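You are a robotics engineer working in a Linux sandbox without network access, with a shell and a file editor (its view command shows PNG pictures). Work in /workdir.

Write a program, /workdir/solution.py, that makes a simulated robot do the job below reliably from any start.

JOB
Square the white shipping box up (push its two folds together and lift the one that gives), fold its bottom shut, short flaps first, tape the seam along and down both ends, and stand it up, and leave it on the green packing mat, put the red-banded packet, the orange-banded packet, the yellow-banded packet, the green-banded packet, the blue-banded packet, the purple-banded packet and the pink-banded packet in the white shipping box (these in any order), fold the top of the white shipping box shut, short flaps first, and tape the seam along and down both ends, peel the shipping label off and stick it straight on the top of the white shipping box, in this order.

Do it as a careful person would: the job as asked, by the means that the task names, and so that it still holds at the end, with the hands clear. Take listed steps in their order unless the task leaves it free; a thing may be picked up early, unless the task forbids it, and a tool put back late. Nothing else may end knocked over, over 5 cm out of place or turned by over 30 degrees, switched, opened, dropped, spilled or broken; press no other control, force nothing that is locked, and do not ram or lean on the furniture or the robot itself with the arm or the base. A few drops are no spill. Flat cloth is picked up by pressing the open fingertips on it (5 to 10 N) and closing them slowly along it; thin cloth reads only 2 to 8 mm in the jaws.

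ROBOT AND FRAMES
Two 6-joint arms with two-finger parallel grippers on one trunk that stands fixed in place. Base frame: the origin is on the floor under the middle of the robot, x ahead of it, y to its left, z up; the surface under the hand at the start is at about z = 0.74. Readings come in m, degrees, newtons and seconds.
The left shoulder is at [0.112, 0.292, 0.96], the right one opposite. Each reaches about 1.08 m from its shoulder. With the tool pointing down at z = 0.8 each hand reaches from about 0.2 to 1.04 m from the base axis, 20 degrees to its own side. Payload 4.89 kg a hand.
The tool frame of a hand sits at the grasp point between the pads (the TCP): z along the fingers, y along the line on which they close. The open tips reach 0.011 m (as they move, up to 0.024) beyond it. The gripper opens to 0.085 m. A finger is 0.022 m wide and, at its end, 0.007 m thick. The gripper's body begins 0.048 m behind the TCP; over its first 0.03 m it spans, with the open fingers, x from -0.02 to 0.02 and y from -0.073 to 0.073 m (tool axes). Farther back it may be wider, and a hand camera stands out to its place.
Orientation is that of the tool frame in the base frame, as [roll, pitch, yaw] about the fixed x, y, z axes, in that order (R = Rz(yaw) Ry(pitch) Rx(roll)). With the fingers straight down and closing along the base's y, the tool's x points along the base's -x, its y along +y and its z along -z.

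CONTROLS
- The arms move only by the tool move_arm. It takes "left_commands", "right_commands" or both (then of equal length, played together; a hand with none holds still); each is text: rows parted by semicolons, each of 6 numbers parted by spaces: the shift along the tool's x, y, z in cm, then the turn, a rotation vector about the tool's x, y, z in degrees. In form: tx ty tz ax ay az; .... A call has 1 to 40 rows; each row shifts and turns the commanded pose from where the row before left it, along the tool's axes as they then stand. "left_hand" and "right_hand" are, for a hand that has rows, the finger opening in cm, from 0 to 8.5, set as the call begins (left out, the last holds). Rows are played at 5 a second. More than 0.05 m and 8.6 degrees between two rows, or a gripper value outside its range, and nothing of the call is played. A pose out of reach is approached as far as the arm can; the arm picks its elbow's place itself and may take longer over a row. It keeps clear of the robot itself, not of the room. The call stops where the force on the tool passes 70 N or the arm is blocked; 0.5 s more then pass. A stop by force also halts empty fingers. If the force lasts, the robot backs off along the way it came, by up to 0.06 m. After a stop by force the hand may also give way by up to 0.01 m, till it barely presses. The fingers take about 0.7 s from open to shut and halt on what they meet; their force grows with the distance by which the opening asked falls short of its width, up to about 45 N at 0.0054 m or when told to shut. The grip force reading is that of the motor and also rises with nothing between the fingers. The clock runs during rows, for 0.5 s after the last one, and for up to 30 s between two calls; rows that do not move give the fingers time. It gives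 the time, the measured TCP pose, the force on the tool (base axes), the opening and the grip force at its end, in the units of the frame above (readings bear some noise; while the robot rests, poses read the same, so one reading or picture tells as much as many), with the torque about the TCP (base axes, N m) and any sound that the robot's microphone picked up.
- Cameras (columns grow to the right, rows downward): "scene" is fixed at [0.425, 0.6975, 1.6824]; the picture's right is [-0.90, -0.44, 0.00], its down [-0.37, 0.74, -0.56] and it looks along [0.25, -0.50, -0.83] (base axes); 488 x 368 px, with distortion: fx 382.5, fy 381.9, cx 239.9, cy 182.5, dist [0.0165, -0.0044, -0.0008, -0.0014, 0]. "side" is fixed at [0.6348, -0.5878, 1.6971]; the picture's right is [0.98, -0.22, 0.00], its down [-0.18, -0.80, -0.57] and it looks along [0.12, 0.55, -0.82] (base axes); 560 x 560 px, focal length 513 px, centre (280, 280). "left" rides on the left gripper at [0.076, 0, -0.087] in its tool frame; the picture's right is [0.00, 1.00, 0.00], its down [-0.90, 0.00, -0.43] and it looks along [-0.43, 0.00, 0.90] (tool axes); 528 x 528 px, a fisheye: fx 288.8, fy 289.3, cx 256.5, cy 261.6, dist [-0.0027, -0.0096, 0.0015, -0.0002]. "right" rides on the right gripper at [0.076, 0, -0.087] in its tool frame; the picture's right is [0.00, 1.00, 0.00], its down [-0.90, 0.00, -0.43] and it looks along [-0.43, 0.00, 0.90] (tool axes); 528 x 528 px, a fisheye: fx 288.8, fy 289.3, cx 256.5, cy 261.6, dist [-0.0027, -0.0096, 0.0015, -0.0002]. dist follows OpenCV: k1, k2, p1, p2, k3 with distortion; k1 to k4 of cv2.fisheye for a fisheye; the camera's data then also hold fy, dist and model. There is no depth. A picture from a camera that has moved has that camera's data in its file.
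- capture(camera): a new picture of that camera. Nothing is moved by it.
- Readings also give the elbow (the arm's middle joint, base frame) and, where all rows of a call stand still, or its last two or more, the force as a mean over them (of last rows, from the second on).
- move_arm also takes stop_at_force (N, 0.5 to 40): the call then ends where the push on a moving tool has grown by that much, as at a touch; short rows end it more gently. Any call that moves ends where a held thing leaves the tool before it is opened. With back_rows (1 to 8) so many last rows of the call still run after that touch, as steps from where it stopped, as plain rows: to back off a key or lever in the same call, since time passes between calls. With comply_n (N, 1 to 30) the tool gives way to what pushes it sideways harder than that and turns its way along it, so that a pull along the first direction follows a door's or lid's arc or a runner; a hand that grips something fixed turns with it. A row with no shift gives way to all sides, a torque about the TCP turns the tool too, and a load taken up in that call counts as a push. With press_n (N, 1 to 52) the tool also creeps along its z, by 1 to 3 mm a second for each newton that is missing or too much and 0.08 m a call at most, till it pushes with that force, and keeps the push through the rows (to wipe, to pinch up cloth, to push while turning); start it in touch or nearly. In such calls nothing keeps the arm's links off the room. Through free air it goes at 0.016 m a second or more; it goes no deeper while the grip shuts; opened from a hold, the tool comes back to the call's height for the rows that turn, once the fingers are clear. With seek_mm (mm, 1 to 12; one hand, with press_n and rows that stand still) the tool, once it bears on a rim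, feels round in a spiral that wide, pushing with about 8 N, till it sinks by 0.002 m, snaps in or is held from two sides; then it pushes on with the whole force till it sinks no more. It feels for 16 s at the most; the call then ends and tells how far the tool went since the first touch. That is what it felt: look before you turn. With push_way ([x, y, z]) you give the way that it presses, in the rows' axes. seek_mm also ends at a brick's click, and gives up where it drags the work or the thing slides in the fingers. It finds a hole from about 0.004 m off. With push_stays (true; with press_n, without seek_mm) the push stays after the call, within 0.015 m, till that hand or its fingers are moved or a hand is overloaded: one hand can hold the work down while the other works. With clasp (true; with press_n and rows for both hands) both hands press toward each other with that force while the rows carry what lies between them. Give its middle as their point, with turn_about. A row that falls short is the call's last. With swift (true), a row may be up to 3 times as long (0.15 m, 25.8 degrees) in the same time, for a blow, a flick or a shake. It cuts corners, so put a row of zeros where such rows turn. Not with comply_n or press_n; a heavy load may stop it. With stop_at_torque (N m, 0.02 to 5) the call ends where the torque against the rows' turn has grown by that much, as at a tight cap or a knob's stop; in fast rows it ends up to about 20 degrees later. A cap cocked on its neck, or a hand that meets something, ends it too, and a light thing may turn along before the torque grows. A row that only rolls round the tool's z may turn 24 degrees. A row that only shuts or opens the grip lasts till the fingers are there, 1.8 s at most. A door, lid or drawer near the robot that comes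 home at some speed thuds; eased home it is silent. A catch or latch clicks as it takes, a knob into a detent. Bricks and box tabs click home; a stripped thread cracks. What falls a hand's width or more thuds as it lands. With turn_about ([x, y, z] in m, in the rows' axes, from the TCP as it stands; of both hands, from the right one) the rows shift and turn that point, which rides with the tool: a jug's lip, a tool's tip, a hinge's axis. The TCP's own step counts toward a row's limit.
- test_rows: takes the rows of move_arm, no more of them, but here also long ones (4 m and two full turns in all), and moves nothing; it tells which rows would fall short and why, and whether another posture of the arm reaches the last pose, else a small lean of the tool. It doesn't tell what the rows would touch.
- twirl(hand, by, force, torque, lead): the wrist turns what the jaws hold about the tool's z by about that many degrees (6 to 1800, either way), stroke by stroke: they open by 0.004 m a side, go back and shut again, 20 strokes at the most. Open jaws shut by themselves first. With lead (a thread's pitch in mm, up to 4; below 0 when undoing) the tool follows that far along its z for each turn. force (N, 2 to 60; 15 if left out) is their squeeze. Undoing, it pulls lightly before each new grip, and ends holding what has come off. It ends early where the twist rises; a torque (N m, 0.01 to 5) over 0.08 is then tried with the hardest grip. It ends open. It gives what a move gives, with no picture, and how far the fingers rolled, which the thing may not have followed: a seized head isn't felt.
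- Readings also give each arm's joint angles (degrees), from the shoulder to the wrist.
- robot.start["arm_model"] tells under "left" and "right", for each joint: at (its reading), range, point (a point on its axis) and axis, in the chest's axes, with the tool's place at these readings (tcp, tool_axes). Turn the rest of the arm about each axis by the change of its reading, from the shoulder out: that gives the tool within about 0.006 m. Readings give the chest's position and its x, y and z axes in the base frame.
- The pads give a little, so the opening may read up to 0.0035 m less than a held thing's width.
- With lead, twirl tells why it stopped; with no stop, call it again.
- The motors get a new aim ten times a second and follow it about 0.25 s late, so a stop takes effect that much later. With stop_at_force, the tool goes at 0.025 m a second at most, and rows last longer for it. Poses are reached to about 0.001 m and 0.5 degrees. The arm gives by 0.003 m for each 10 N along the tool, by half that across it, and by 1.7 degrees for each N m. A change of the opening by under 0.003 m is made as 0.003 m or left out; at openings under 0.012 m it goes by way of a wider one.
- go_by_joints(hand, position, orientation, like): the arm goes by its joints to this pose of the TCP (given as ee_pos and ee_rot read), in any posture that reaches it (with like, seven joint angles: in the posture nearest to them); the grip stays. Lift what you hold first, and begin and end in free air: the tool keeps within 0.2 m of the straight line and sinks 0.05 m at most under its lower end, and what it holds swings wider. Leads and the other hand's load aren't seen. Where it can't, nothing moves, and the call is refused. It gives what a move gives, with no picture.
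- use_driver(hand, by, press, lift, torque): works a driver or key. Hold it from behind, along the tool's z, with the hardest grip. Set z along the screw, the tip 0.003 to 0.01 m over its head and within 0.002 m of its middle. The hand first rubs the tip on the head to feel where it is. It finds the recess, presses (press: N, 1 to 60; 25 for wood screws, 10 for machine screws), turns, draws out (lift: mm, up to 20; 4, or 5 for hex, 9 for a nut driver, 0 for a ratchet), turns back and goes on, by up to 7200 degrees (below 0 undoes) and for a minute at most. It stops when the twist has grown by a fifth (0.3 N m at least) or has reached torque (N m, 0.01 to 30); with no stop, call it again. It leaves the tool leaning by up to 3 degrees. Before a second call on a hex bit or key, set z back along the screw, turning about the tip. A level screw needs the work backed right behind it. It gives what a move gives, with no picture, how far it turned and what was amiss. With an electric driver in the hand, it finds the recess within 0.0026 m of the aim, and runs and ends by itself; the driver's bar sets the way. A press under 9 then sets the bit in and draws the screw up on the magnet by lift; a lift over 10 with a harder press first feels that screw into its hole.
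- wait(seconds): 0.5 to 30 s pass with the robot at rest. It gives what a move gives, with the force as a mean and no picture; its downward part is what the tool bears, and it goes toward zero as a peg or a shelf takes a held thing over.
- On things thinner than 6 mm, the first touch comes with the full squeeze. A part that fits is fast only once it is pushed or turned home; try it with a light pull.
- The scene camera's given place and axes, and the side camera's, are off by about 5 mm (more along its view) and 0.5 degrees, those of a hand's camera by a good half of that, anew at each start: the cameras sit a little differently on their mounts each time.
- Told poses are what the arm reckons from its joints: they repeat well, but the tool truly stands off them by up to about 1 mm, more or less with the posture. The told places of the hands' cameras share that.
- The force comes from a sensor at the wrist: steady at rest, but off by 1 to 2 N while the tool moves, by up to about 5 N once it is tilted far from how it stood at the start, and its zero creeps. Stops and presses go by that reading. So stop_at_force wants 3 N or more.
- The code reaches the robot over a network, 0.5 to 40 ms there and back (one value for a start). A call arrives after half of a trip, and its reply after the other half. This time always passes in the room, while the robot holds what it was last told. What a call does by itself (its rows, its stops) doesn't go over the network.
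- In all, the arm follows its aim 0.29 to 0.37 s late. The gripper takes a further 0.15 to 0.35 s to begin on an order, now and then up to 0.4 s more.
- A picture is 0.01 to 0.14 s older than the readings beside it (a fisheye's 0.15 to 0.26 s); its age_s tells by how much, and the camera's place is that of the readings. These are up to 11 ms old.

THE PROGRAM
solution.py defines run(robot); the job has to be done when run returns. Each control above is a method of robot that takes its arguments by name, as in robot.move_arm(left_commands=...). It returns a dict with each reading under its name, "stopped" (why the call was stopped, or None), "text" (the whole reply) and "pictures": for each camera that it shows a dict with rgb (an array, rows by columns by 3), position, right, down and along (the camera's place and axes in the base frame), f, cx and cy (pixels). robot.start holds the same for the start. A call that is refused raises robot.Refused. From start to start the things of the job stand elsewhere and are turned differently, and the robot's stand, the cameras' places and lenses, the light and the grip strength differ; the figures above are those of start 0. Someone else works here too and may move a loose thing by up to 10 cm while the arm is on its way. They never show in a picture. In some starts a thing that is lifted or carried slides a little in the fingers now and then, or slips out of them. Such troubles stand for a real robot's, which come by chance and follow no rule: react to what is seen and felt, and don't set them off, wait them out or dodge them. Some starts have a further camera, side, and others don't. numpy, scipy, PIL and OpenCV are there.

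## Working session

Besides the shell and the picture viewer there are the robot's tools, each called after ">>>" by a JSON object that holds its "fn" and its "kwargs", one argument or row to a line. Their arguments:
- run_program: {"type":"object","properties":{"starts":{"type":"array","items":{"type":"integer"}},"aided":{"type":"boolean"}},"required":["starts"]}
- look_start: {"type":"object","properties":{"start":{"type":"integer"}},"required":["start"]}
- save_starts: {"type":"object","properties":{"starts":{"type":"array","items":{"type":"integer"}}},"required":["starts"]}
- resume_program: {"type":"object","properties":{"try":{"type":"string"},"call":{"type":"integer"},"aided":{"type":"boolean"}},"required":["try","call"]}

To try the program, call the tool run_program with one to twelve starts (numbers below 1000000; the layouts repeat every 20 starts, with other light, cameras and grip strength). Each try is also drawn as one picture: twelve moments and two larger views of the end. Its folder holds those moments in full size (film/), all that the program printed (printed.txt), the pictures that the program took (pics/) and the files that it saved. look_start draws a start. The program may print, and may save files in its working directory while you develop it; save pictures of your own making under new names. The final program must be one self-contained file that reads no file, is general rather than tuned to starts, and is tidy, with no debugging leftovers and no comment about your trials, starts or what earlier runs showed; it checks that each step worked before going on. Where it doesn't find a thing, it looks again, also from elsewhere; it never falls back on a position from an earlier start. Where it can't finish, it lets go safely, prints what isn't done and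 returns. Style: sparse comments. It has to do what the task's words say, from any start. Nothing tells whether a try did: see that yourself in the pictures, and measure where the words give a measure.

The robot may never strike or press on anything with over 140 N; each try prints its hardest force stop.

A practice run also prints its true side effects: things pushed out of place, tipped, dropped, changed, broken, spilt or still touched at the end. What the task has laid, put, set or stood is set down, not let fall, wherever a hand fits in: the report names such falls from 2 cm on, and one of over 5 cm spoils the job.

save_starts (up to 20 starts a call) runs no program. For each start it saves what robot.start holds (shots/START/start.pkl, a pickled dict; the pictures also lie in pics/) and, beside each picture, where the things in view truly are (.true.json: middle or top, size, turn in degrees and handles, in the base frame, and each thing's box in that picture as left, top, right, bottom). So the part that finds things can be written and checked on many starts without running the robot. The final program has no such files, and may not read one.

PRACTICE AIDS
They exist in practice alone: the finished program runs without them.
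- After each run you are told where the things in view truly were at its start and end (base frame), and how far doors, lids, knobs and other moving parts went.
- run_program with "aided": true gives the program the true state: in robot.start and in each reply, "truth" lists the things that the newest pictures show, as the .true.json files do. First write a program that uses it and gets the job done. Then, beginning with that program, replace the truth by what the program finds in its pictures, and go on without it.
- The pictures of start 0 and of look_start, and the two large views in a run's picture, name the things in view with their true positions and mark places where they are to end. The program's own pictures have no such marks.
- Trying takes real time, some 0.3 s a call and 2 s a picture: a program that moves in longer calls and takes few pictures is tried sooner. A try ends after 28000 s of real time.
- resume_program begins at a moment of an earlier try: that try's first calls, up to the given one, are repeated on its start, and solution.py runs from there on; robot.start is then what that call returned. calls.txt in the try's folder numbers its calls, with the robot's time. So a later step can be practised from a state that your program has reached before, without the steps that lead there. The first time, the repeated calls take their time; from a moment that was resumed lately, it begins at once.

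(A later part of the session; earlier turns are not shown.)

```bash
cd /workdir && cat src/e_box.py src/f_tape.py
```

```text
# ---------------------------------------------------------------- handling the box

def drag_flat(arms, flat, goal, confirm):
    """Slide the flat box over the mat under two fingertips."""
    def spot(hand, height):
        side = SIDE[hand]
        return fingertips([-0.015, side * 0.13, height], [0.15, -side * 0.25, -1], -X)

    arms.travel({hand: flat @ spot(hand, 0.12) for hand in SIDE}, grip=0)
    confirm()
    arms.fly({hand: flat @ spot(hand, 0.03) for hand in SIDE})
    idle = {hand: arms.force(hand) for hand in SIDE}
    arms.move({hand: flat @ spot(hand, 0.007) for hand in SIDE}, step=0.008, still=3)
    for hand in SIDE:
        arms.press(hand, -Z, 9, 0.0003, idle[hand], 0.012)
    held = {hand: inv(flat) @ arms.aim[hand] for hand in SIDE}
    path = [blend('left', flat, goal, s) for s in np.linspace(0, 1, 7)[1:]]
    arms.move({hand: [M @ held[hand] for M in path] for hand in SIDE}, step=0.012)
    arms.shift(SIDE, 0.1 * Z, step=0.02)


def square_up(arms, flat, confirm):
    """Push the folds together, lift the right one and bend it on till it stops; from there it springs back to square."""
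    def fold(hand, y, height, lean):
        inward = -SIDE[hand]
        z, face = np.array([0, inward * sin(lean), -cos(lean)]), np.array([0, inward * cos(lean), sin(lean)])
        return flat @ fingertips(np.array([0, y, height]) - 0.007 * face, z, -X)

    def left(angle, push):
        lean = np.interp(angle, [15, 50, 90], [10, 20, 35])
        return fold('left', 0.215 - push, 0.0035 + 0.014 * max(0, sin(lean) - 0.17), lean)

    def right(angle, push, inset):
        arm = 0.17 - inset
        return fold('right', -0.045 - arm * cos(angle) + push, np.interp(angle, [10, 50], [0.0025, 0.004]) + arm * sin(angle), 10)

    arms.travel({'left': fold('left', 0.205, 0.1, 10), 'right': fold('right', -0.225, 0.1, 10)}, grip=0)
    confirm()
    # The left fingers come down over the card and sweep aside what lies close to it.
    arms.descend({'left': fold('left', 0.195, 0.0145, 10), 'right': fold('right', -0.224, 0.0145, 10)})
    arms.go('left', [fold('left', 0.232, 0.0135, 10), fold('left', 0.224, 0.0135, 10)], step=0.008)
    arms.descend({'left': fold('left', 0.224, 0.0035, 10), 'right': fold('right', -0.224, 0.0084, 10)})
    arms.move({'left': left(2, 0.014), 'right': right(2, 0.014, 0)}, step=0.005)
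    arc = [(6, .014, 0), (12, .012, 0), (20, .008, 0), (30, .005, 0), (40, .004, 0), (50, .003, .002),
           (60, .002, .004), (70, .001, .006), (80, .001, .008), (88, 0, .009)]
    arms.move({'left': [left(*step[:2]) for step in arc], 'right': [right(*step) for step in arc]}, step=0.015)
    arms.go('left', [shifted(arms.aim['left'], flat[:3, :3] @ [0, 0.06, 0.06]), fold('left', 0.365, 0.2, 10)])
    arms.go('right', [right(angle, 0, 0.011) for angle in (100, 110, 120, 128)], step=0.012)
    arms.lower({'right': shifted(arms.aim['right'], -0.07 * Z)}, 5, step=0.004)
    arms.wait(8)
    arms.go('right', raised('right', arms.aim['right'], TABLE + 0.225), step=0.006)
    arms.shift(['right'], [0, -0.1, 0.08])


def carry(arms, box, goal, confirm, rolling=None):
    """Clasp the box by its ends and set it down at goal; given its shape, also roll it over, away from the robot."""
    lean, camera_side = (47, 1) if rolling else (36, -1)

    def clasp(hand, out):
        ahead, inward = rot(Y, pitch) @ X, -SIDE[hand] * Y
        z, face = cos(lean) * ahead + sin(lean) * inward, cos(lean) * inward - sin(lean) * ahead
        return fingertips(-inward * (HALF_L + out) - 0.027 * ahead - 0.011 * face, z, camera_side * face, 0.05)

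    def let_go(across):
        arms.shift(SIDE, -0.014 * Z, step=0.002, touch=3)
        arms.move({hand: shifted(arms.aim[hand], side * 0.025 * across + 0.003 * Z) for hand, side in SIDE.items()}, step=0.01)
        arms.move({hand: within_reach(hand, shifted(arms.aim[hand], side * 0.04 * across + 0.15 * Z))
                   for hand, side in SIDE.items()})

    # Steeper hands reach a box that stands more askew.
    for pitch in (45,) if rolling else (45, 55, 65, 75, 45):
        grasps = [(hand, M @ clasp(hand, 0.03)) for hand in SIDE for M in (box, goal)]
        if all(in_reach(hand, P) and abs(roll_of(hand, P)) < 168 for hand, P in grasps):
            break
    arms.travel({hand: within_reach(hand, shifted(box @ clasp(hand, 0.045), 0.13 * Z)) for hand in SIDE},
                grip=0.05)
    confirm()
    arms.descend({hand: box @ clasp(hand, 0.02) for hand in SIDE})
    idle = {hand: arms.force(hand) for hand in SIDE}
    arms.move({hand: box @ clasp(hand, -0.005) for hand in SIDE}, step=0.008, still=3)
    squeeze = np.mean([side * (arms.force(hand) - idle[hand]) @ box[:3, 1] for hand, side in SIDE.items()])
    if squeeze < 6:
        arms.move({hand: box @ clasp(hand, 0.04) for hand in SIDE})
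        raise Trouble('the hands did not find the ends of the box')

    path = []
    for s in np.linspace(0, 1, 16):
        R = rot(Z, yaw_of(box) + s * (yaw_of(goal) - yaw_of(box))) @ rot(Y, 90 * s if rolling else 0)
        p = box[:3, 3] + s * (goal[:3, 3] - box[:3, 3])
        if rolling:
            p[2] = TABLE - np.min(np.vstack(rolling) @ R[2])
        path.append(frame(p + 0.008 * Z, R))
    arms.move({hand: [M @ clasp(hand, -0.005) for M in path] for hand in SIDE}, step=0.02, turn=6.1, still=2)
    let_go(goal[:3, 1])


def fold_short_flaps(arms, box, bend, confirm):
    """Both at once, so that their pushes cancel; bent far in and held, they stay about level."""
    def at(hand, angle, out=0.002):
        outward = SIDE[hand] * Y
        along, normal = cos(angle) * Z - sin(angle) * outward, cos(angle) * outward + sin(angle) * Z
        lean = np.interp(angle, [0, 90, 130, 165], [35, 30, 22, 9])
        point = 0.1317 * outward + 0.047 * Z + 0.068 * along
        return box @ touching(point, normal, -sin(lean) * outward - cos(lean) * Z, outward, out)

    arms.travel({hand: shifted(at(hand, 0, 0.04), 0.07 * Z) for hand in SIDE}, grip=0)
    confirm()
    arms.move({hand: at(hand, 0, 0.012) for hand in SIDE}, step=0.02)
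    blocked = arms.move({hand: [at(hand, a) for a in np.linspace(0, bend, 16)] for hand in SIDE}, step=0.006, touch=22)
    trace('BLOCKED short') if blocked else 0
    arms.wait(12)
    arms.move({hand: [at(hand, a, 0.004) for a in (125, 100, 75, 50)] for hand in SIDE}, step=0.015)
    arms.move({hand: shifted(arms.aim[hand], SIDE[hand] * 0.06 * box[:3, 1] + 0.09 * Z) for hand in SIDE})


def fold_long_flaps(arms, box, confirm):
    """Both at once. They catch on short flaps that stand too high."""
    def at(hand, angle, out=0.002):
        outward, own_side = SIDE[hand] * box[:3, 0], SIDE[hand] * Y
        along, normal = cos(angle) * Z - sin(angle) * outward, cos(angle) * outward + sin(angle) * Z
        point = box[:3, 3] + 0.0867 * outward + 0.051 * Z + 0.066 * along
        return touching(point, normal, -sin(38) * own_side - cos(38) * Z, outward, out)

    arms.travel({hand: within_reach(hand, shifted(at(hand, 0, 0.04), 0.08 * Z)) for hand in SIDE}, grip=0)
    confirm()
    arms.move({hand: at(hand, 0, 0.014) for hand in SIDE}, step=0.02)
    caught = arms.move({hand: [at(hand, a) for a in np.linspace(0, 50, 6)] for hand in SIDE}, step=0.005, touch=18)
    if caught:
        arms.move({hand: at(hand, 0, 0.03) for hand in SIDE}, step=0.01)
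    else:
        arms.move({hand: [at(hand, a) for a in np.linspace(60, 92, 4)] for hand in SIDE}, step=0.008)
        arms.wait(8)
        arms.move({hand: [at(hand, a, 0.004) for a in (75, 60, 45, 30)] for hand in SIDE}, step=0.012)
    arms.move({hand: shifted(arms.aim[hand], [0, SIDE[hand] * 0.08, 0.08]) for hand in SIDE})
    if caught:
        raise Trouble('the long flaps caught on the short ones')


# ---------------------------------------------------------------- taping

ROLLER_PUSH = 7
GUN_GRASP = tool([0.052, 0, 0], [sin(30), 0, -cos(30)], X)


def gun_grasp(gun, about=GUN_GRASP[:3, 3]):
    """The grasp on the lying gun, turned by the few degrees that keep the last joint off its stop."""
    for turn in (0, 2, -2, *range(4, 20, 2)):
        pose = gun @ frame(about, rot(Z, turn)) @ frame(-about) @ GUN_GRASP
        if all(in_reach('right', shifted(pose, up * Z)) for up in (0, 0.06, 0.12)):
            return pose
    raise Trouble('the tape gun is out of reach')


def gun_carry_pose(grasp):
    p = np.array([min(grasp[0, 3], 0.68), grasp[1, 3], 1.1])
    z = unit([1, 0, -1])
    return tool(p, z, rot(z, 0.9 * roll_of('right', grasp)) @ -wrist('right', p, z)[1])


def reach_for_gun(arms, gun):
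    grasp = gun_grasp(gun)
    arms.travel({'left': arms.rest_pose('left'), 'right': gun_carry_pose(grasp)})
    arms.fly({'right': shifted(grasp, 0.12 * Z)}, grip=0.085)


def grip_gun(arms, gun):
    """The fingers move up against the roll, near the gun's centre of weight. False if there is no room for the hand."""
    behind = shifted(gun_grasp(gun), -0.01 * gun[:3, 0])
    arms.go('right', shifted(behind, 0.075 * Z), grip=0.046, still=2)
    if not arms.lower({'right': behind}, 15):
        arms.go('right', shifted(behind, 0.075 * Z))
        return False
    arms.shift(['right'], 0.014 * gun[:3, 0], step=0.004, still=2)
    arms.grip('right', 0)
    if not 0.016 < arms.opening('right') < 0.027:
        arms.grip('right', 0.046)
        raise Trouble('the fingers missed the handle of the tape gun')
    return True


def slide_gun(arms, gun, goal):
    """By the end of its handle, over the table."""
    tail = frame(-0.093 * X)
    if grip_gun(arms, gun @ tail):
        arms.go('right', gun_grasp(goal @ tail), step=0.004, turn=2, touch=25)
        arms.grip('right', 0.046)


def lift_gun(arms, gun):
    grasp = gun_grasp(gun)
    arms.go('right', [shifted(grasp, 0.12 * Z), gun_carry_pose(grasp)], step=0.025, carrying=True)


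def put_gun_back(arms, gun):
    grasp = gun_grasp(gun, ROLL * X)
    arms.fly({'right': [gun_carry_pose(grasp), shifted(grasp, 0.12 * Z), shifted(grasp, 0.07 * Z)]}, step=0.03, carrying=True)
    arms.lower({'right': shifted(grasp, -0.003 * Z)}, 9, step=0.003, carrying=True)
    arms.grip('right', 0.046)
    behind = shifted(grasp, -0.01 * gun[:3, 0])
    arms.go('right', [shifted(behind, 0.006 * Z), shifted(behind, 0.12 * Z), gun_carry_pose(grasp)])


def hold_down(arms, over, onto, grip, force):
    arms.fly({'left': over}, grip=grip)
    idle = arms.force('left')
    arms.go('left', onto, step=0.008, still=3)
    arms.press('left', -Z, force, 0.0004, idle, 0.02)


def tape_seam(arms, box, hold_on_gun, confirm):
    """One strip, up the right end, along the seam and down the left end."""
    held = GUN_GRASP

    def measure():
        nonlocal held
        held = hold_on_gun()
        if held is None:
            raise Trouble('the tape gun does not sit in the hand as it should')

    def gun(y, z, lean, x=0.0):
        R = rot(X, -lean) @ np.c_[-Z, -Y, -X]
        return box @ frame(np.array([x, y, z]) - R @ ROLLER, R) @ held

    def across(y, height):
        return box @ fingertips([0, y, height + 0.0055], [0, -sin(30), -cos(30)], Y, 0.085)

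    def beside(height):
        z = box[:3, :3] @ unit([-0.75, -0.6, -1])
        return touching(apply(box, [0.071, 0.085, height]), Z, z, -X)

    def land(into, give):
        into, idle = box[:3, :3] @ into, arms.force('right')
        arms.shift(['right'], 0.008 * into, step=0.003, still=3, carrying=True)
        arms.press('right', into, ROLLER_PUSH, give, idle, 0.03, widest)
        return into, ROLLER_PUSH, give, idle

    def roll(push, *strokes):
        arms.press('right', *push, 0.012, widest)
        for stroke in strokes:
            arms.shift(['right'], box[:3, :3] @ stroke, step=0.006, still=3, carrying=True)
            arms.press('right', *push, 0.012, widest)

    def steer(poses):
        arms.go('right', [gun(*pose) for pose in poses], step=0.008, turn=5, still=3, carrying=True)

    def up_to_wall(lean):
        return [(-wall - 0.016, 0.02, lean), (-wall - 0.009, 0.004, lean)]

    def round_corner(lean):
        return [(0.124, top + 0.007, 22), (0.124, top + 0.009, lean), (wall + 0.004, top + 0.005, lean),
                (wall + 0.011, top - 0.004, lean)]

    def flattest(way, leans):
        """The flatter the gun meets a wall, the less it pries at the fingers."""
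        for lean in leans:
            poses = [gun(*pose) for pose in way(lean) + [(way(lean)[-1][0], 0.002, lean)]]
            if arms.can_reach('right', poses) and in_reach('right', poses[-1]):
                return lean
        raise Trouble('an end of the box is out of reach of the tape gun')

    wall, top = HALF_L + ROLLER_RADIUS, LID + ROLLER_RADIUS
    widest = arms.opening('right') + 0.0015
    arms.fly({'right': gun(-wall - 0.03, 0.08, -25)}, step=0.03, carrying=True)
    arms.travel({'left': across(0.1, 0.19)}, grip=0.085)
    confirm()
    hold_down(arms, across(0.1, 0.12), across(0.1, LID - 0.006), 0.085, 26)
    measure()
    lean = flattest(up_to_wall, (-50, -46, -42, -38))
    steer(up_to_wall(lean))
    roll(land(Y, 0.001), 0.021 * Z, 0.021 * Z)
    measure()
    steer([(-wall - 0.006, 0.047, lean), (-wall - 0.006, 0.06, -35), (-wall - 0.001, top + 0.005, -15),
           (-HALF_L, top + 0.008, 8), (-0.119, top + 0.007, 22)])
    push = land(-Z, 0.0005)
    roll(push, 0.027 * Y, 0.028 * Y)
    arms.go('left', [across(0.1, LID + 0.01), across(0.12, 0.11)], step=0.012)
    hold_down(arms, [beside(0.12), beside(0.07)], beside(LID - 0.003), 0, 24)
    roll(push, *[0.038 * Y] * 5)
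    measure()
    lean = flattest(round_corner, (66, 62, 58, 54, 50))
    steer(round_corner(lean))
    if not arms.lower({'right': gun(wall + 0.011, 0.044, lean)}, 5, still=3, carrying=True):
        raise Trouble('the roller caught on the edge of the box')
    roll(land(-Y, 0.001), -0.021 * Z, -0.021 * Z)
    steer([(wall + 0.01, 0.002, lean), (wall + 0.016, 0.002, 45)])
    arms.go('right', [gun(wall + 0.04, 0.04, 42), gun(wall + 0.01, 0.12, 38, -0.01),
                      gun(0.05, 0.14, 30, -0.04), gun(-0.14, 0.14, 0, -0.02)], step=0.03, carrying=True)
    arms.go('left', [beside(LID + 0.01), shifted(beside(0.13), 0.08 * Y)], step=0.015)
```

```bash
cd /workdir && cat src/g_packets.py src/h_label.py src/z_job.py; cat dev/watch.py dev/job.py
```

```text
# ---------------------------------------------------------------- packets

PACKET = np.array([0.094, 0.043, 0.02])
PACKET_GRASP = tool([0, 0, 0.028], -Z, X)
FLOOR = 0.007 - LID
# Places in the box (across, along, layer): flat, and out of the way of the short flaps when these are bent in.
SLOTS = [(x, y, 0) for x in (0.053, -0.056, -0.002) for y in (0.051, -0.051)] + [(0, 0, 1)]


def packet_grasp(packet, box):
    """Of the two grasps across the packet, one that is in reach and keeps the hand off the box."""
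    def room(P):
        outline = apply(inv(box) @ P, block((-0.04, 0.04), (-0.06, 0.06), [0]).tolist() + [[0.1, 0, 0]])
        return np.max(abs(outline[:, :2]) - [HALF_W, HALF_L], axis=1).min()

    options = [packet @ planar(0, 0, 0, turn) @ PACKET_GRASP for turn in (0, 180)]
    options = [P for P in options if in_reach('left', P) and in_reach('left', shifted(P, 0.1 * Z)) and room(P) > 0.003]
    return max(options, key=lambda P: 5000 * min(room(P), 0.04) - abs(roll_of('left', P)), default=None)


def hook_behind(packet, goal):
    """A way to draw the packet, and the steepest pose in reach that has the fingers behind it."""
    for lean, aside, turn in product(range(24, 55, 3), (0, 12, -12, 24, -24), (0, 10, -10)):
        way = rot(Z, aside) @ unit((goal - packet[:3, 3]) * [1, 1, 0])
        z = -sin(lean) * way - cos(lean) * Z
        depth = abs(way @ packet[:3, :3]) @ PACKET / 2 + 0.013 + 0.0003 * lean
        hook = touching(packet[:3, 3] - depth * way + 0.008 * Z, Z, z, rot(z, turn) @ Z)
        if in_reach('left', hook) and in_reach('left', shifted(hook, 0.15 * way)):
            return way, hook
    raise Trouble('a packet lies out of reach')


def drag_packet(arms, packet, goal):
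    """For a packet that can't be grasped where it lies."""
    way, hook = hook_behind(packet, goal)
    arms.travel({'left': hook @ frame(-0.07 * Z)}, grip=0.022)
    if not arms.lower({'left': hook}, 8):
        raise Trouble('the fingers found no room behind a packet')
    arms.go('left', shifted(hook, min(0.15, (goal - packet[:3, 3]) @ way) * way), step=0.005, touch=20)
    arms.go('left', [shifted(arms.aim['left'], -0.01 * way), shifted(arms.aim['left'], 0.08 * Z)], step=0.015)


def grip_packet(arms, grasp):
    arms.go('left', shifted(grasp, 0.035 * Z), grip=0.061)
    if not arms.lower({'left': grasp}, 10):
        raise Trouble('the fingers landed on a packet')
    arms.grip('left', 0.034)
    if not 0.038 < arms.opening('left') < 0.048:
        arms.grip('left', 0.061)
        raise Trouble('the fingers missed a packet')


def put_packet_back(arms, grasp):
    arms.travel({'left': shifted(grasp, 0.03 * Z)}, step=0.025, carrying=True)
    arms.go('left', grasp, step=0.003, touch=6)
    arms.grip('left', 0.061)
    arms.shift(['left'], 0.08 * Z)


def stow_packet(arms, box, slot, confirm):
    """Beside a wall the hand leans inward; a packet that lands on its neighbour is tried again farther out."""
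    x, y, layer = slot
    laid = planar(x, y, FLOOR + layer * PACKET[2], -90 if y >= 0 else 90)
    lean = 18 if x > 0.02 else -25 if x < -0.02 else 0
    edge = frame(laid[:3, 3] - np.sign(lean) * PACKET[1] / 2 * X)
    rolled = edge @ frame(R=rot(Y, -lean)) @ inv(edge)
    down = box @ rolled @ laid @ PACKET_GRASP
    level = box @ shifted(laid, [-x, -0.2 * y, 0.05]) @ PACKET_GRASP
    over = raised('left', level, CLEAR)
    arms.travel({'left': over}, step=0.025, carrying=True)
    confirm()
    if not arms.lower({'left': level}, 15, carrying=True):
        raise Trouble('the packet met something on its way into the box')
    for out in (0, 0.007, 0.014):
        goal = shifted(down, np.sign(y) * out * box[:3, 1])
        arms.go('left', shifted(goal, 0.024 * Z), step=0.025, still=2, carrying=True)
        arms.lower({'left': shifted(goal, 0.001 * Z)}, 5, step=0.002, carrying=True)
        trace('short by', arms.aim['left'][2, 3] - down[2, 3]) if arms.aim['left'][2, 3] - down[2, 3] > 0.003 else 0
        if arms.aim['left'][2, 3] < goal[2, 3] + 0.008:
            break
    if not arms.holds('left'):
        raise Trouble('the packet slipped out of the fingers')
    arms.grip('left', 0.05)
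    return [arms.aim['left'] @ frame(-0.025 * Z), level, over]


# ---------------------------------------------------------------- the label

LABEL_SPOT = planar(0.036, 0, LID, 90)


def pinch(label, x, height, pitch):
    """The right hand's pose for holding the label's near end by its faces."""
    return label @ fingertips([x, 0, height], [cos(pitch), 0, -sin(pitch)], Y)


def reach_for_label(arms, label):
    arms.travel({'right': pinch(label, -0.11, 0.12, 22)}, grip=0.022)


def peel_label(arms, label):
    arms.go('right', pinch(label, -0.085, 0.008, 22), step=0.025, still=2)
    if not arms.lower({'right': pinch(label, -0.046, 0.004, 22)}, 5):
        arms.go('right', [pinch(label, -0.1, 0.008, 22), pinch(label, -0.11, 0.12, 22)], step=0.02)
        raise Trouble('the fingers ran into the label feeder')
    arms.grip('right', 0)
    arms.go('right', [pinch(label, -0.045, 0.025, 22), pinch(label, -0.035, 0.07, 26), pinch(label, -0.03, 0.15, 35)],
            step=0.006)


def dab(arms, label, x, y=0.0):
    def finger(height):
        return touching(apply(label, [x, y, height]), Z, label[:3, :3] @ [-sin(20), 0, -cos(20)], -X)

    hold_down(arms, finger(0.012), finger(0), 0, 8)


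def lay_label(arms, spot):
    """Lay the far end down first, pin it with the left hand, let go and press the rest on."""
    def held(height):
        return pinch(spot, 0.06 - np.sqrt(0.105 ** 2 - height ** 2), height, 35)

    arms.fly({'right': [shifted(held(0.085), 0.04 * Z), held(0.085)]}, step=0.02)
    arms.go('right', [held(height) for height in (0.07, 0.055, 0.04, 0.028, 0.017)], step=0.005, still=2)
    arms.travel({'left': fingertips(apply(spot, [0.06, 0, 0.08]), spot[:3, :3] @ [-sin(20), 0, -cos(20)], -X)}, grip=0)
    for x in (0.048, 0.024, 0):
        dab(arms, spot, x)
        if x:
            arms.shift(['left'], 0.012 * Z)
    arms.grip('right', 0.018)
    arms.go('right', [pinch(spot, -0.09, 0.017, 35), pinch(spot, -0.14, 0.1, 35)], step=0.006)
    for x in (-0.024, -0.048):
        arms.shift(['left'], 0.025 * Z)
        dab(arms, spot, x)
    arms.shift(['left'], 0.1 * Z)


# ---------------------------------------------------------------- the job

class Job:
    def __init__(self, robot):
        self.arms = Arms(robot)
        self.eyes = Eyes(self.arms)
        self.shape, self.box = FLAT, None
        self.doubted = None
        self.gun_home = None

    def attempt(self, action, *arguments):
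        """False, with the hands drawn back, if the action ran into trouble."""
        try:
            action(*arguments)
            return True
        except Trouble as trouble:
            print('Setback:', trouble)
            self.arms.back_off()
            return False

    def spot(self, shape, dx, dy, yaw=0):
        return placed(shape, self.eyes.mat[0, 3] + dx, self.eyes.mat[1, 3] + dy, yaw)

    def locate(self, *options):
        self.shape, self.box = self.eyes.find_box([*options, (self.shape, self.box)])

    def confirm(self, hands=SIDE):
        """A last look before the hands go down. A doubt that a full look has settled doesn't count again."""
        settled = self.doubted is not None and gap(self.doubted, self.box)[0] < 0.006
        if not settled and not self.eyes.box_is_at(self.shape, self.box, hands):
            self.doubted = self.box
            raise Trouble('the box has moved')
        self.doubted = None

    def bring(self, dx, dy, yaw=0, distance=0.02, turn=5):
        """Have the box at that place on the mat."""
        goal = self.spot(self.shape, dx, dy, yaw)
        for _ in range(5):
            if np.all(np.less(gap(self.box, goal), (distance, turn))):
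                return
            if self.attempt(drag_flat if self.shape is FLAT else carry, self.arms, self.box, goal, self.confirm):
                self.box = goal
            self.locate()
        raise Trouble('the box could not be brought into place')

    def advance(self, place, action, shape, goal=None):
        """Act on the box at that place until it is seen in the new shape."""
        for _ in range(4):
            self.bring(*place)
            self.attempt(action)
            self.locate((shape, self.box if goal is None else goal))
            if self.shape is shape:
                return
        raise Trouble('the box did not come into shape')

    def roll_over(self, shape, dx, dy):
        goal = self.spot(shape, dx, dy)
        self.advance((dx, dy, 0, 0.11, 15), lambda: carry(self.arms, self.box, goal, self.confirm, self.shape), shape, goal)

    def toward_middle(self, depth):
        return np.clip(-self.eyes.mat[1, 3], -0.01 if depth == LID else -0.04, 0.04)

    def bring_askew(self, less=0):
        """To the place for the long flaps and the tape, where the arms clear each other and the leaflet."""
        x, y = self.eyes.mat[:2, 3]
        dx, dy = -0.07 - 0.15 * max(0, x - 0.75), np.clip(-y, -0.07, 0.04)
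        self.bring(dx, dy, 44 - 62 * (x + dx - 0.75) + 100 * (y + dy) - less, 0.015, 3.3)

    def square(self):
        self.eyes.find_mat()
        self.box = self.spot(FLAT, 0, 0)
        self.locate()
        tube = lying(OPEN_END)
        self.advance((-0.06, -0.005, 0, 0.012, 4), lambda: square_up(self.arms, self.box, self.confirm),
                     tube, self.spot(tube, -0.06, 0.088))
        self.roll_over(standing(OPEN_END, 0, 0), -0.06, self.toward_middle(OPEN_END))

    def fold(self, depth, bend):
        half_shut, creased = standing(depth, 88, 0), standing(depth, 90, 50)
        for _ in range(3):
            self.advance((-0.06, self.toward_middle(depth), 0, 0.045, 10),
                         lambda: fold_short_flaps(self.arms, self.box, bend, self.confirm), half_shut)
            self.bring_askew(0 if depth == LID else 3)
            self.attempt(fold_long_flaps, self.arms, self.box, self.confirm)
            self.locate((creased, self.box))
            if self.shape is creased:
                return
        raise Trouble('the long flaps do not close')

    def take_gun(self):
        found = self.eyes.find_gun()
        reach_for_gun(self.arms, found)
        gun = self.eyes.gun_below()
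        if gun is None or gap(gun, found)[0] > 0.03:
            raise Trouble('the tape gun has moved')
        if not grip_gun(self.arms, gun):
            aside = np.clip(self.eyes.mat[1, 3] - 0.32 - gun[1, 3], -0.03, 0.03) * Y
            slide_gun(self.arms, gun, shifted(gun, aside) if self.gun_home is None else self.gun_home)
            raise Trouble('there was no room to grip the tape gun')
        if self.gun_home is None:
            self.gun_home = gun
        self.eyes.calibrate_on_gun()
        lift_gun(self.arms, gun)

    def return_gun(self):
        for _ in range(4):
            if self.gun_home is None:
                return
            if self.arms.holds('right') or self.attempt(self.take_gun):
                self.arms.rest(['left'])
                if self.attempt(put_gun_back, self.arms, self.gun_home):
                    self.gun_home = None
        raise Trouble('the tape gun could not be put back')

    def tape(self, depth):
        shut = standing(depth, 90, 90)
        for _ in range(4):
            self.bring_askew()
            if self.attempt(self.take_gun):
                self.attempt(tape_seam, self.arms, self.box, self.eyes.hold_on_gun, lambda: self.confirm(['left']))
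            self.return_gun()
            self.locate((shut, self.box))
            if self.shape is shut:
                self.bring(*((-0.04, 0) if depth == LID else (-0.07, 0.02)))
                if self.eyes.tape_is_whole(self.box):
                    return
        raise Trouble('the tape does not cover the seam and both ends')

    def stand_up(self):
        self.roll_over(lying(LID), -0.055, 0.03)
        self.roll_over(standing(LID, 0, 0), -0.06, 0.025)

    def pack_one(self, name, packet, slots, waiting):
        def confirm():
            seen = self.eyes.packet_below(name, self.box)
            if seen is None or np.linalg.norm((seen - packet)[:2, 3]) > 0.025:
                raise Trouble('the %s-banded packet has moved' % name)
            return seen

        grasp = packet_grasp(packet, self.box)
        if grasp is not None:
            self.arms.travel({'left': shifted(grasp, 0.1 * Z)}, grip=0.061)
            packet = confirm()
            grasp = packet_grasp(packet, self.box)
        if grasp is None:
            drag_packet(self.arms, packet, apply(self.eyes.mat, [-0.04, 0.39, 0]))
            return
        grip_packet(self.arms, grasp)
        try:
            way_out = stow_packet(self.arms, self.box, slots[0], lambda: self.confirm(['right']))
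        except Trouble:
            self.arms.wait(1)
            if self.arms.holds('left'):
                put_packet_back(self.arms, grasp)
            raise
        slots.pop(0)
        waiting.remove(name)
        self.arms.go('left', way_out, step=0.025)

    def pack(self):
        slots, waiting, packets = list(SLOTS), list(BANDS), {}
        for _ in range(3 * len(BANDS)):
            if not waiting:
                return self.locate()
            self.bring(-0.06, 0.02, 0, 0.03, 8)
            self.eyes.turn_to(self.box[:3, 3] + 0.08 * Z, 0.34, 0.34, hands=['right'])
            packets = packets or self.eyes.find_packets(waiting, self.box)
            if not packets:
                inside = self.eyes.packets_inside(self.box)
                waiting = [name for name in waiting if name not in inside]
                if waiting:
                    break
                continue
            name = min(packets, key=lambda name: packets[name][0, 3])
            if not self.attempt(self.pack_one, name, packets.pop(name), slots, waiting):
                self.locate()
        raise Trouble('not in the box: the packets banded ' + ', '.join(waiting))

    def stick_label(self):
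        for _ in range(2):
            label = self.eyes.find_label()
            reach_for_label(self.arms, label)
            if self.eyes.label_is_at(label):
                break
        peel_label(self.arms, label)
        seen = self.eyes.find_box([(self.shape, self.box)], ['left'])[1]
        if np.any(np.greater(gap(seen, self.box), (0.01, 4))):
            self.box = seen
        self.arms.rest(['left'])
        lay_label(self.arms, self.box @ LABEL_SPOT)

    def label(self):
        for _ in range(3):
            self.bring(-0.04, 0)
            self.attempt(self.stick_label)
            self.locate()
            if self.eyes.label_is_on(self.box @ LABEL_SPOT):
                return self.bring(-0.04, 0, 0, 0.045, 30)
        raise Trouble('the label is not on the box')

    def steps(self):
        return [('square the box up', self.square),
                ('fold its bottom shut', lambda: self.fold(OPEN_END, 147)),
                ('tape its bottom', lambda: self.tape(OPEN_END)),
                ('stand it up', self.stand_up),
                ('put the packets in', self.pack),
                ('fold its top shut', lambda: self.fold(LID, 144)),
                ('tape its top', lambda: self.tape(LID)),
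                ('stick the label on', self.label)]

    def retire(self):
        """Whatever a hand still holds is set down first."""
        self.arms.back_off()
        for hand in SIDE:
            if self.arms.holds(hand):
                self.arms.go(hand, shifted(self.arms.aim[hand], (TABLE - self.arms.aim[hand][2, 3]) * Z), step=0.005, touch=6)
                self.arms.grip(hand, 0.06)
        self.arms.rest(grip=0.085)


def run(robot):
    job = Job(robot)
    steps = job.steps()
    try:
        while steps:
            steps[0][1]()
            steps.pop(0)
    except Trouble as trouble:
        print('Given up: %s. Not done: %s.' % (trouble, ', '.join(name for name, _ in steps)))
    job.attempt(job.retire)
"""Runs the real program; with aid, compares what it saw with the truth and logs the pictures. Nothing of it steers."""
import job,pickle,time
from job import *
import traceback
KEEP=('white shipping box','white shipping box inside','blue tape gun'); CALLS=[]
LOG=[]; S=dict(truth={},ids=[],n=0,job=None); ERR={}
def clock(): return round(S['job'].arms.reply['clock'])
def say(*a): print(clock(),*a)
job.trace=lambda *a: LOG.append(dict(kind='trace',a=a)) if a[0] in('hub','at','pressed') else say(*[np.round(v,4) if isinstance(v,(np.ndarray,float,tuple)) else v for v in a])
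def err(k,v,lim,*more):
    v=np.array(v,float); ERR[k]=np.maximum(ERR.get(k,0),abs(v))
    if np.any(abs(v)>lim): say('OFF',k,v.round(1),*more,'pic',[i[0] for i in S['ids']])
def d(p,q,per=360): return [*((p-q)[:2,3]*1000),wrap(yaw_of(p)-yaw_of(q),per)]
def tbox(shape):
    t=S['truth'].get('box inside')
    if t is None: return None
    M=placed(shape,*t['top'][:2],wrap(t['yaw']+90,180))
    if shape is FLAT: return M@frame([0.045,-0.085,0])
    if len(shape)==1: return M@frame([0.045 if shape[0][:,0].max()>0.1 else -0.045,0,0])
    return M
def angles(): return ' '.join('%s=%.0f'%(''.join(w[0] for w in n.split()[1:]),t['now']) for n,t in sorted(S['truth'].items()) if 'now' in t and abs(t['now'])>3 and abs(t['now']-90)>1.5)
class Robot:
    def __init__(s,r): s.r=r; s.start=r.start; s.Refused=r.Refused; s.calls=0; s.heard=[]
    def __getattr__(s,n):
        def f(**k):
            s.calls+=1; r=getattr(s.r,n)(**k)
            if n=='test_rows': return r
            if n=='capture':
                S['truth'].update({t['name'].replace('white shipping ',''):t for t in r.get('truth',[])}); S['ids'].append((S['n'],k['camera'],S['job'].arms.opening(k['camera']))); S['n']+=1
            if 'right_ee_pos' in r:
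                CALLS.append(dict(n=s.calls,name=n,where=[f.name for f in traceback.extract_stack()[-9:-1]],**{k:v for k,v in r.items() if k not in('pictures','truth','text')},truth={t['name'].replace('white shipping ',''):t for t in r.get('truth',[]) if t['name'] in KEEP},box=S['job'].box))
            for h in re.findall(r'heard: (.*)',r.get('text','')):
                s.heard.append(h)
                if not re.match('rip|snap',h): say('heard',h[:60],'call',s.calls)
            return r
        return f
def hook(cls,name,after,before=None):
    f=getattr(cls,name)
    def g(s,*a,**k):
        if before: before(s,*a)
        r=f(s,*a,**k); after(s,r,*a)
        if name!='views': LOG.append(dict(kind=name,ids=S['ids'],truth=S['truth'],mat=S['job'].eyes.mat,args=[x for x in a if isinstance(x,(np.ndarray,list,str)) and not(isinstance(x,list) and x and isinstance(x[0],View))],result=r))
        return r
    setattr(cls,name,g)
tp=lambda t: planar(*t['centre'][:2],TABLE,t['yaw'])
def fresh(s,*a): S['truth']={}; S['ids']=[]
def a_box(s,r,options,*a):
    b=tbox(r[0]); an=angles()
    if b is not None: err('box',d(r[1],b),[8,8,3.5])
    if r[0] is not options[0][0]: say('OTHER SHAPE',an,'pic',[i[0] for i in S['ids']])
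    elif an!=S.get('an') and an: S['line'].append(an)
    S['an']=an
def a_at(s,r,shape,box,*a):
    b=tbox(shape)
    if not r or (b is not None and gap(b,box)[0]>0.009): say('box_is_at',r,'true off',b is not None and np.round(d(b,box)),'pic',[i[0] for i in S['ids']])
def a_gun(s,r,*a):
    t=S['truth'].get('blue tape gun')
    if r is None: say('no gun',[i[0] for i in S['ids']])
    elif t: err('gun',d(r,true_gun(t)),[6,6,3])
def a_hold(s,r):
    t=S['truth'].get('blue tape gun')
    if r is None: say('no hold',[i[0] for i in S['ids']]); return
    G=s.arms.pose('right')@inv(r); sag=turn_between(GUN_GRASP,r)[1]
    S['line'].append('sag%.0f'%sag) if abs(sag-S.get('sag',99))>2.5 else 0; S['sag']=sag
    if t: err('hold',(apply(inv(G),t['centre'])-[0.091,0.0175,0])*1000,[5,5,5])
def a_packet(s,r,name,*a):
    t=S['truth'].get(name+'-banded packet')
    if r is None: say('no packet',name,t and t['centre'],[i[0] for i in S['ids']])
    elif t: err('packet',[*apply(inv(tp(t)),r[:3,3])[:2]*1000,d(r,tp(t),180)[2]],[4.5,7,9],name)
def a_packets(s,r,names,*a):
    if len(r)<len(names): say('packets missing',set(names)-set(r))
def a_label(s,r,*a):
    t=S['truth'].get('shipping label')
    if t: err('label',d(r,tp(t),90),[5,5,3])
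def a_on(s,r,spot):
    t=S['truth'].get('shipping label'); b=tbox(S['job'].shape); b=S['job'].box if b is None else b
    say('label on',r,t and ((apply(inv(b),t['centre'])*1000).round(),round(wrap(t['yaw']-yaw_of(b),180),1),t['tilt'],t['foot_top_z']))
hook(Eyes,'views',lambda *a:0,fresh); hook(Eyes,'find_box',a_box); hook(Eyes,'box_is_at',a_at); hook(Eyes,'gun_below',a_gun); hook(Eyes,'find_gun',a_gun)
hook(Eyes,'hold_on_gun',a_hold); hook(Eyes,'packet_below',a_packet); hook(Eyes,'find_packets',a_packets); hook(Eyes,'find_label',a_label); hook(Eyes,'label_is_on',a_on)
hook(Eyes,'label_is_at',lambda *a:0); hook(Eyes,'find_mat',lambda *a:0); hook(Eyes,'packets_inside',lambda s,r,*a:say('inside',list(r)))
hook(Eyes,'tape_is_whole',lambda s,r,*a: r or say('TAPE NOT WHOLE',[i[0] for i in S['ids']]))
_init,_steps,_attempt=Job.__init__,Job.steps,Job.attempt
def init(s,robot): _init(s,robot); S['job']=s
def steps(s):
    def w(n,f):
        def g():
            S['line']=[]; S['sag']=99; c=s.arms.robot.calls
            try: f()
            finally: S['all'].append('%s@%d[%s]'%(n.split()[0],c,'; '.join(S['line']))); pickle.dump(LOG,open('log.pkl','wb')); pickle.dump(CALLS,open('calls.pkl','wb'))
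        return n,g
    return [w(*x) for x in _steps(s)][:S.get('upto',99)]
def attempt(s,*a):
    r=_attempt(s,*a)
    if not r: say('  (call %d)'%s.arms.robot.calls)
    return r
Job.__init__,Job.steps,Job.attempt=init,steps,attempt
_can=Arms.can_reach
def can(s,h,way):
    r=_can(s,h,way)
    if not r: S['line'].append('noreach')
    return r
Arms.can_reach=can
_grip=job.lift_gun
def lift(arms,g): S['grip']=round(arms.reply['right_grip_force']); _grip(arms,g)
job.lift_gun=lift
def run(robot):
    S['all']=[]; R=Robot(robot)
    try: job.run(R)
    finally: print(' '.join(S['all'])); print('grip',S.get('grip'),'t',clock(),'calls',R.calls,' '.join('%s%s'%(k,v.round().astype(int)) for k,v in ERR.items()))
import glob
import numpy as np
np.set_printoptions(precision=4,suppress=True,linewidth=200)
def trace(*a): print(*[np.round(v,4) if isinstance(v,(np.ndarray,float)) else v for v in a])
for _f in sorted(glob.glob('/workdir/src/*.py')): exec(compile(open(_f).read(),_f,'exec'))
def things(arms): return {t['name'].replace('white shipping ',''):t for t in arms.reply.get('truth',[])}
def tell(arms,tag=''):
    th=things(arms)
    o=' '.join('%s=%.0f'%(''.join(w[0] for w in n.split()[1:]).upper()+('k' if 'back' in n else ''),t['now']) for n,t in sorted(th.items()) if 'now' in t and abs(t['now'])>0.6)
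    for k in('box','box inside'):
        if k in th: o+=' %s %s %s'%(k,th[k].get('centre',th[k].get('top')),th[k]['yaw'])
    print('%s t=%.0f'%(tag,arms.reply['clock']),o)
def snap(arms,c='side'):
    r=arms.robot.capture(camera=c); arms.reply=dict(arms.reply,truth=r.get('truth',[])); return r

def true_mat(arms): return things(arms)['green packing mat']['top'][:2]
def true_flat(arms):
    t=things(arms)['box']; M=planar(*t['centre'][:2],TABLE,t['yaw']+90); return M@frame([0,-0.085,0])
def true_box(arms,z):
    t=things(arms)['box inside']; return planar(*t['top'][:2],z,wrap(t['yaw']+90,180))
def true_gun(t): return planar(*t['centre'][:2],TABLE+GUN_HEIGHT,t['yaw'])@frame([-0.091,-0.0185,0])
```

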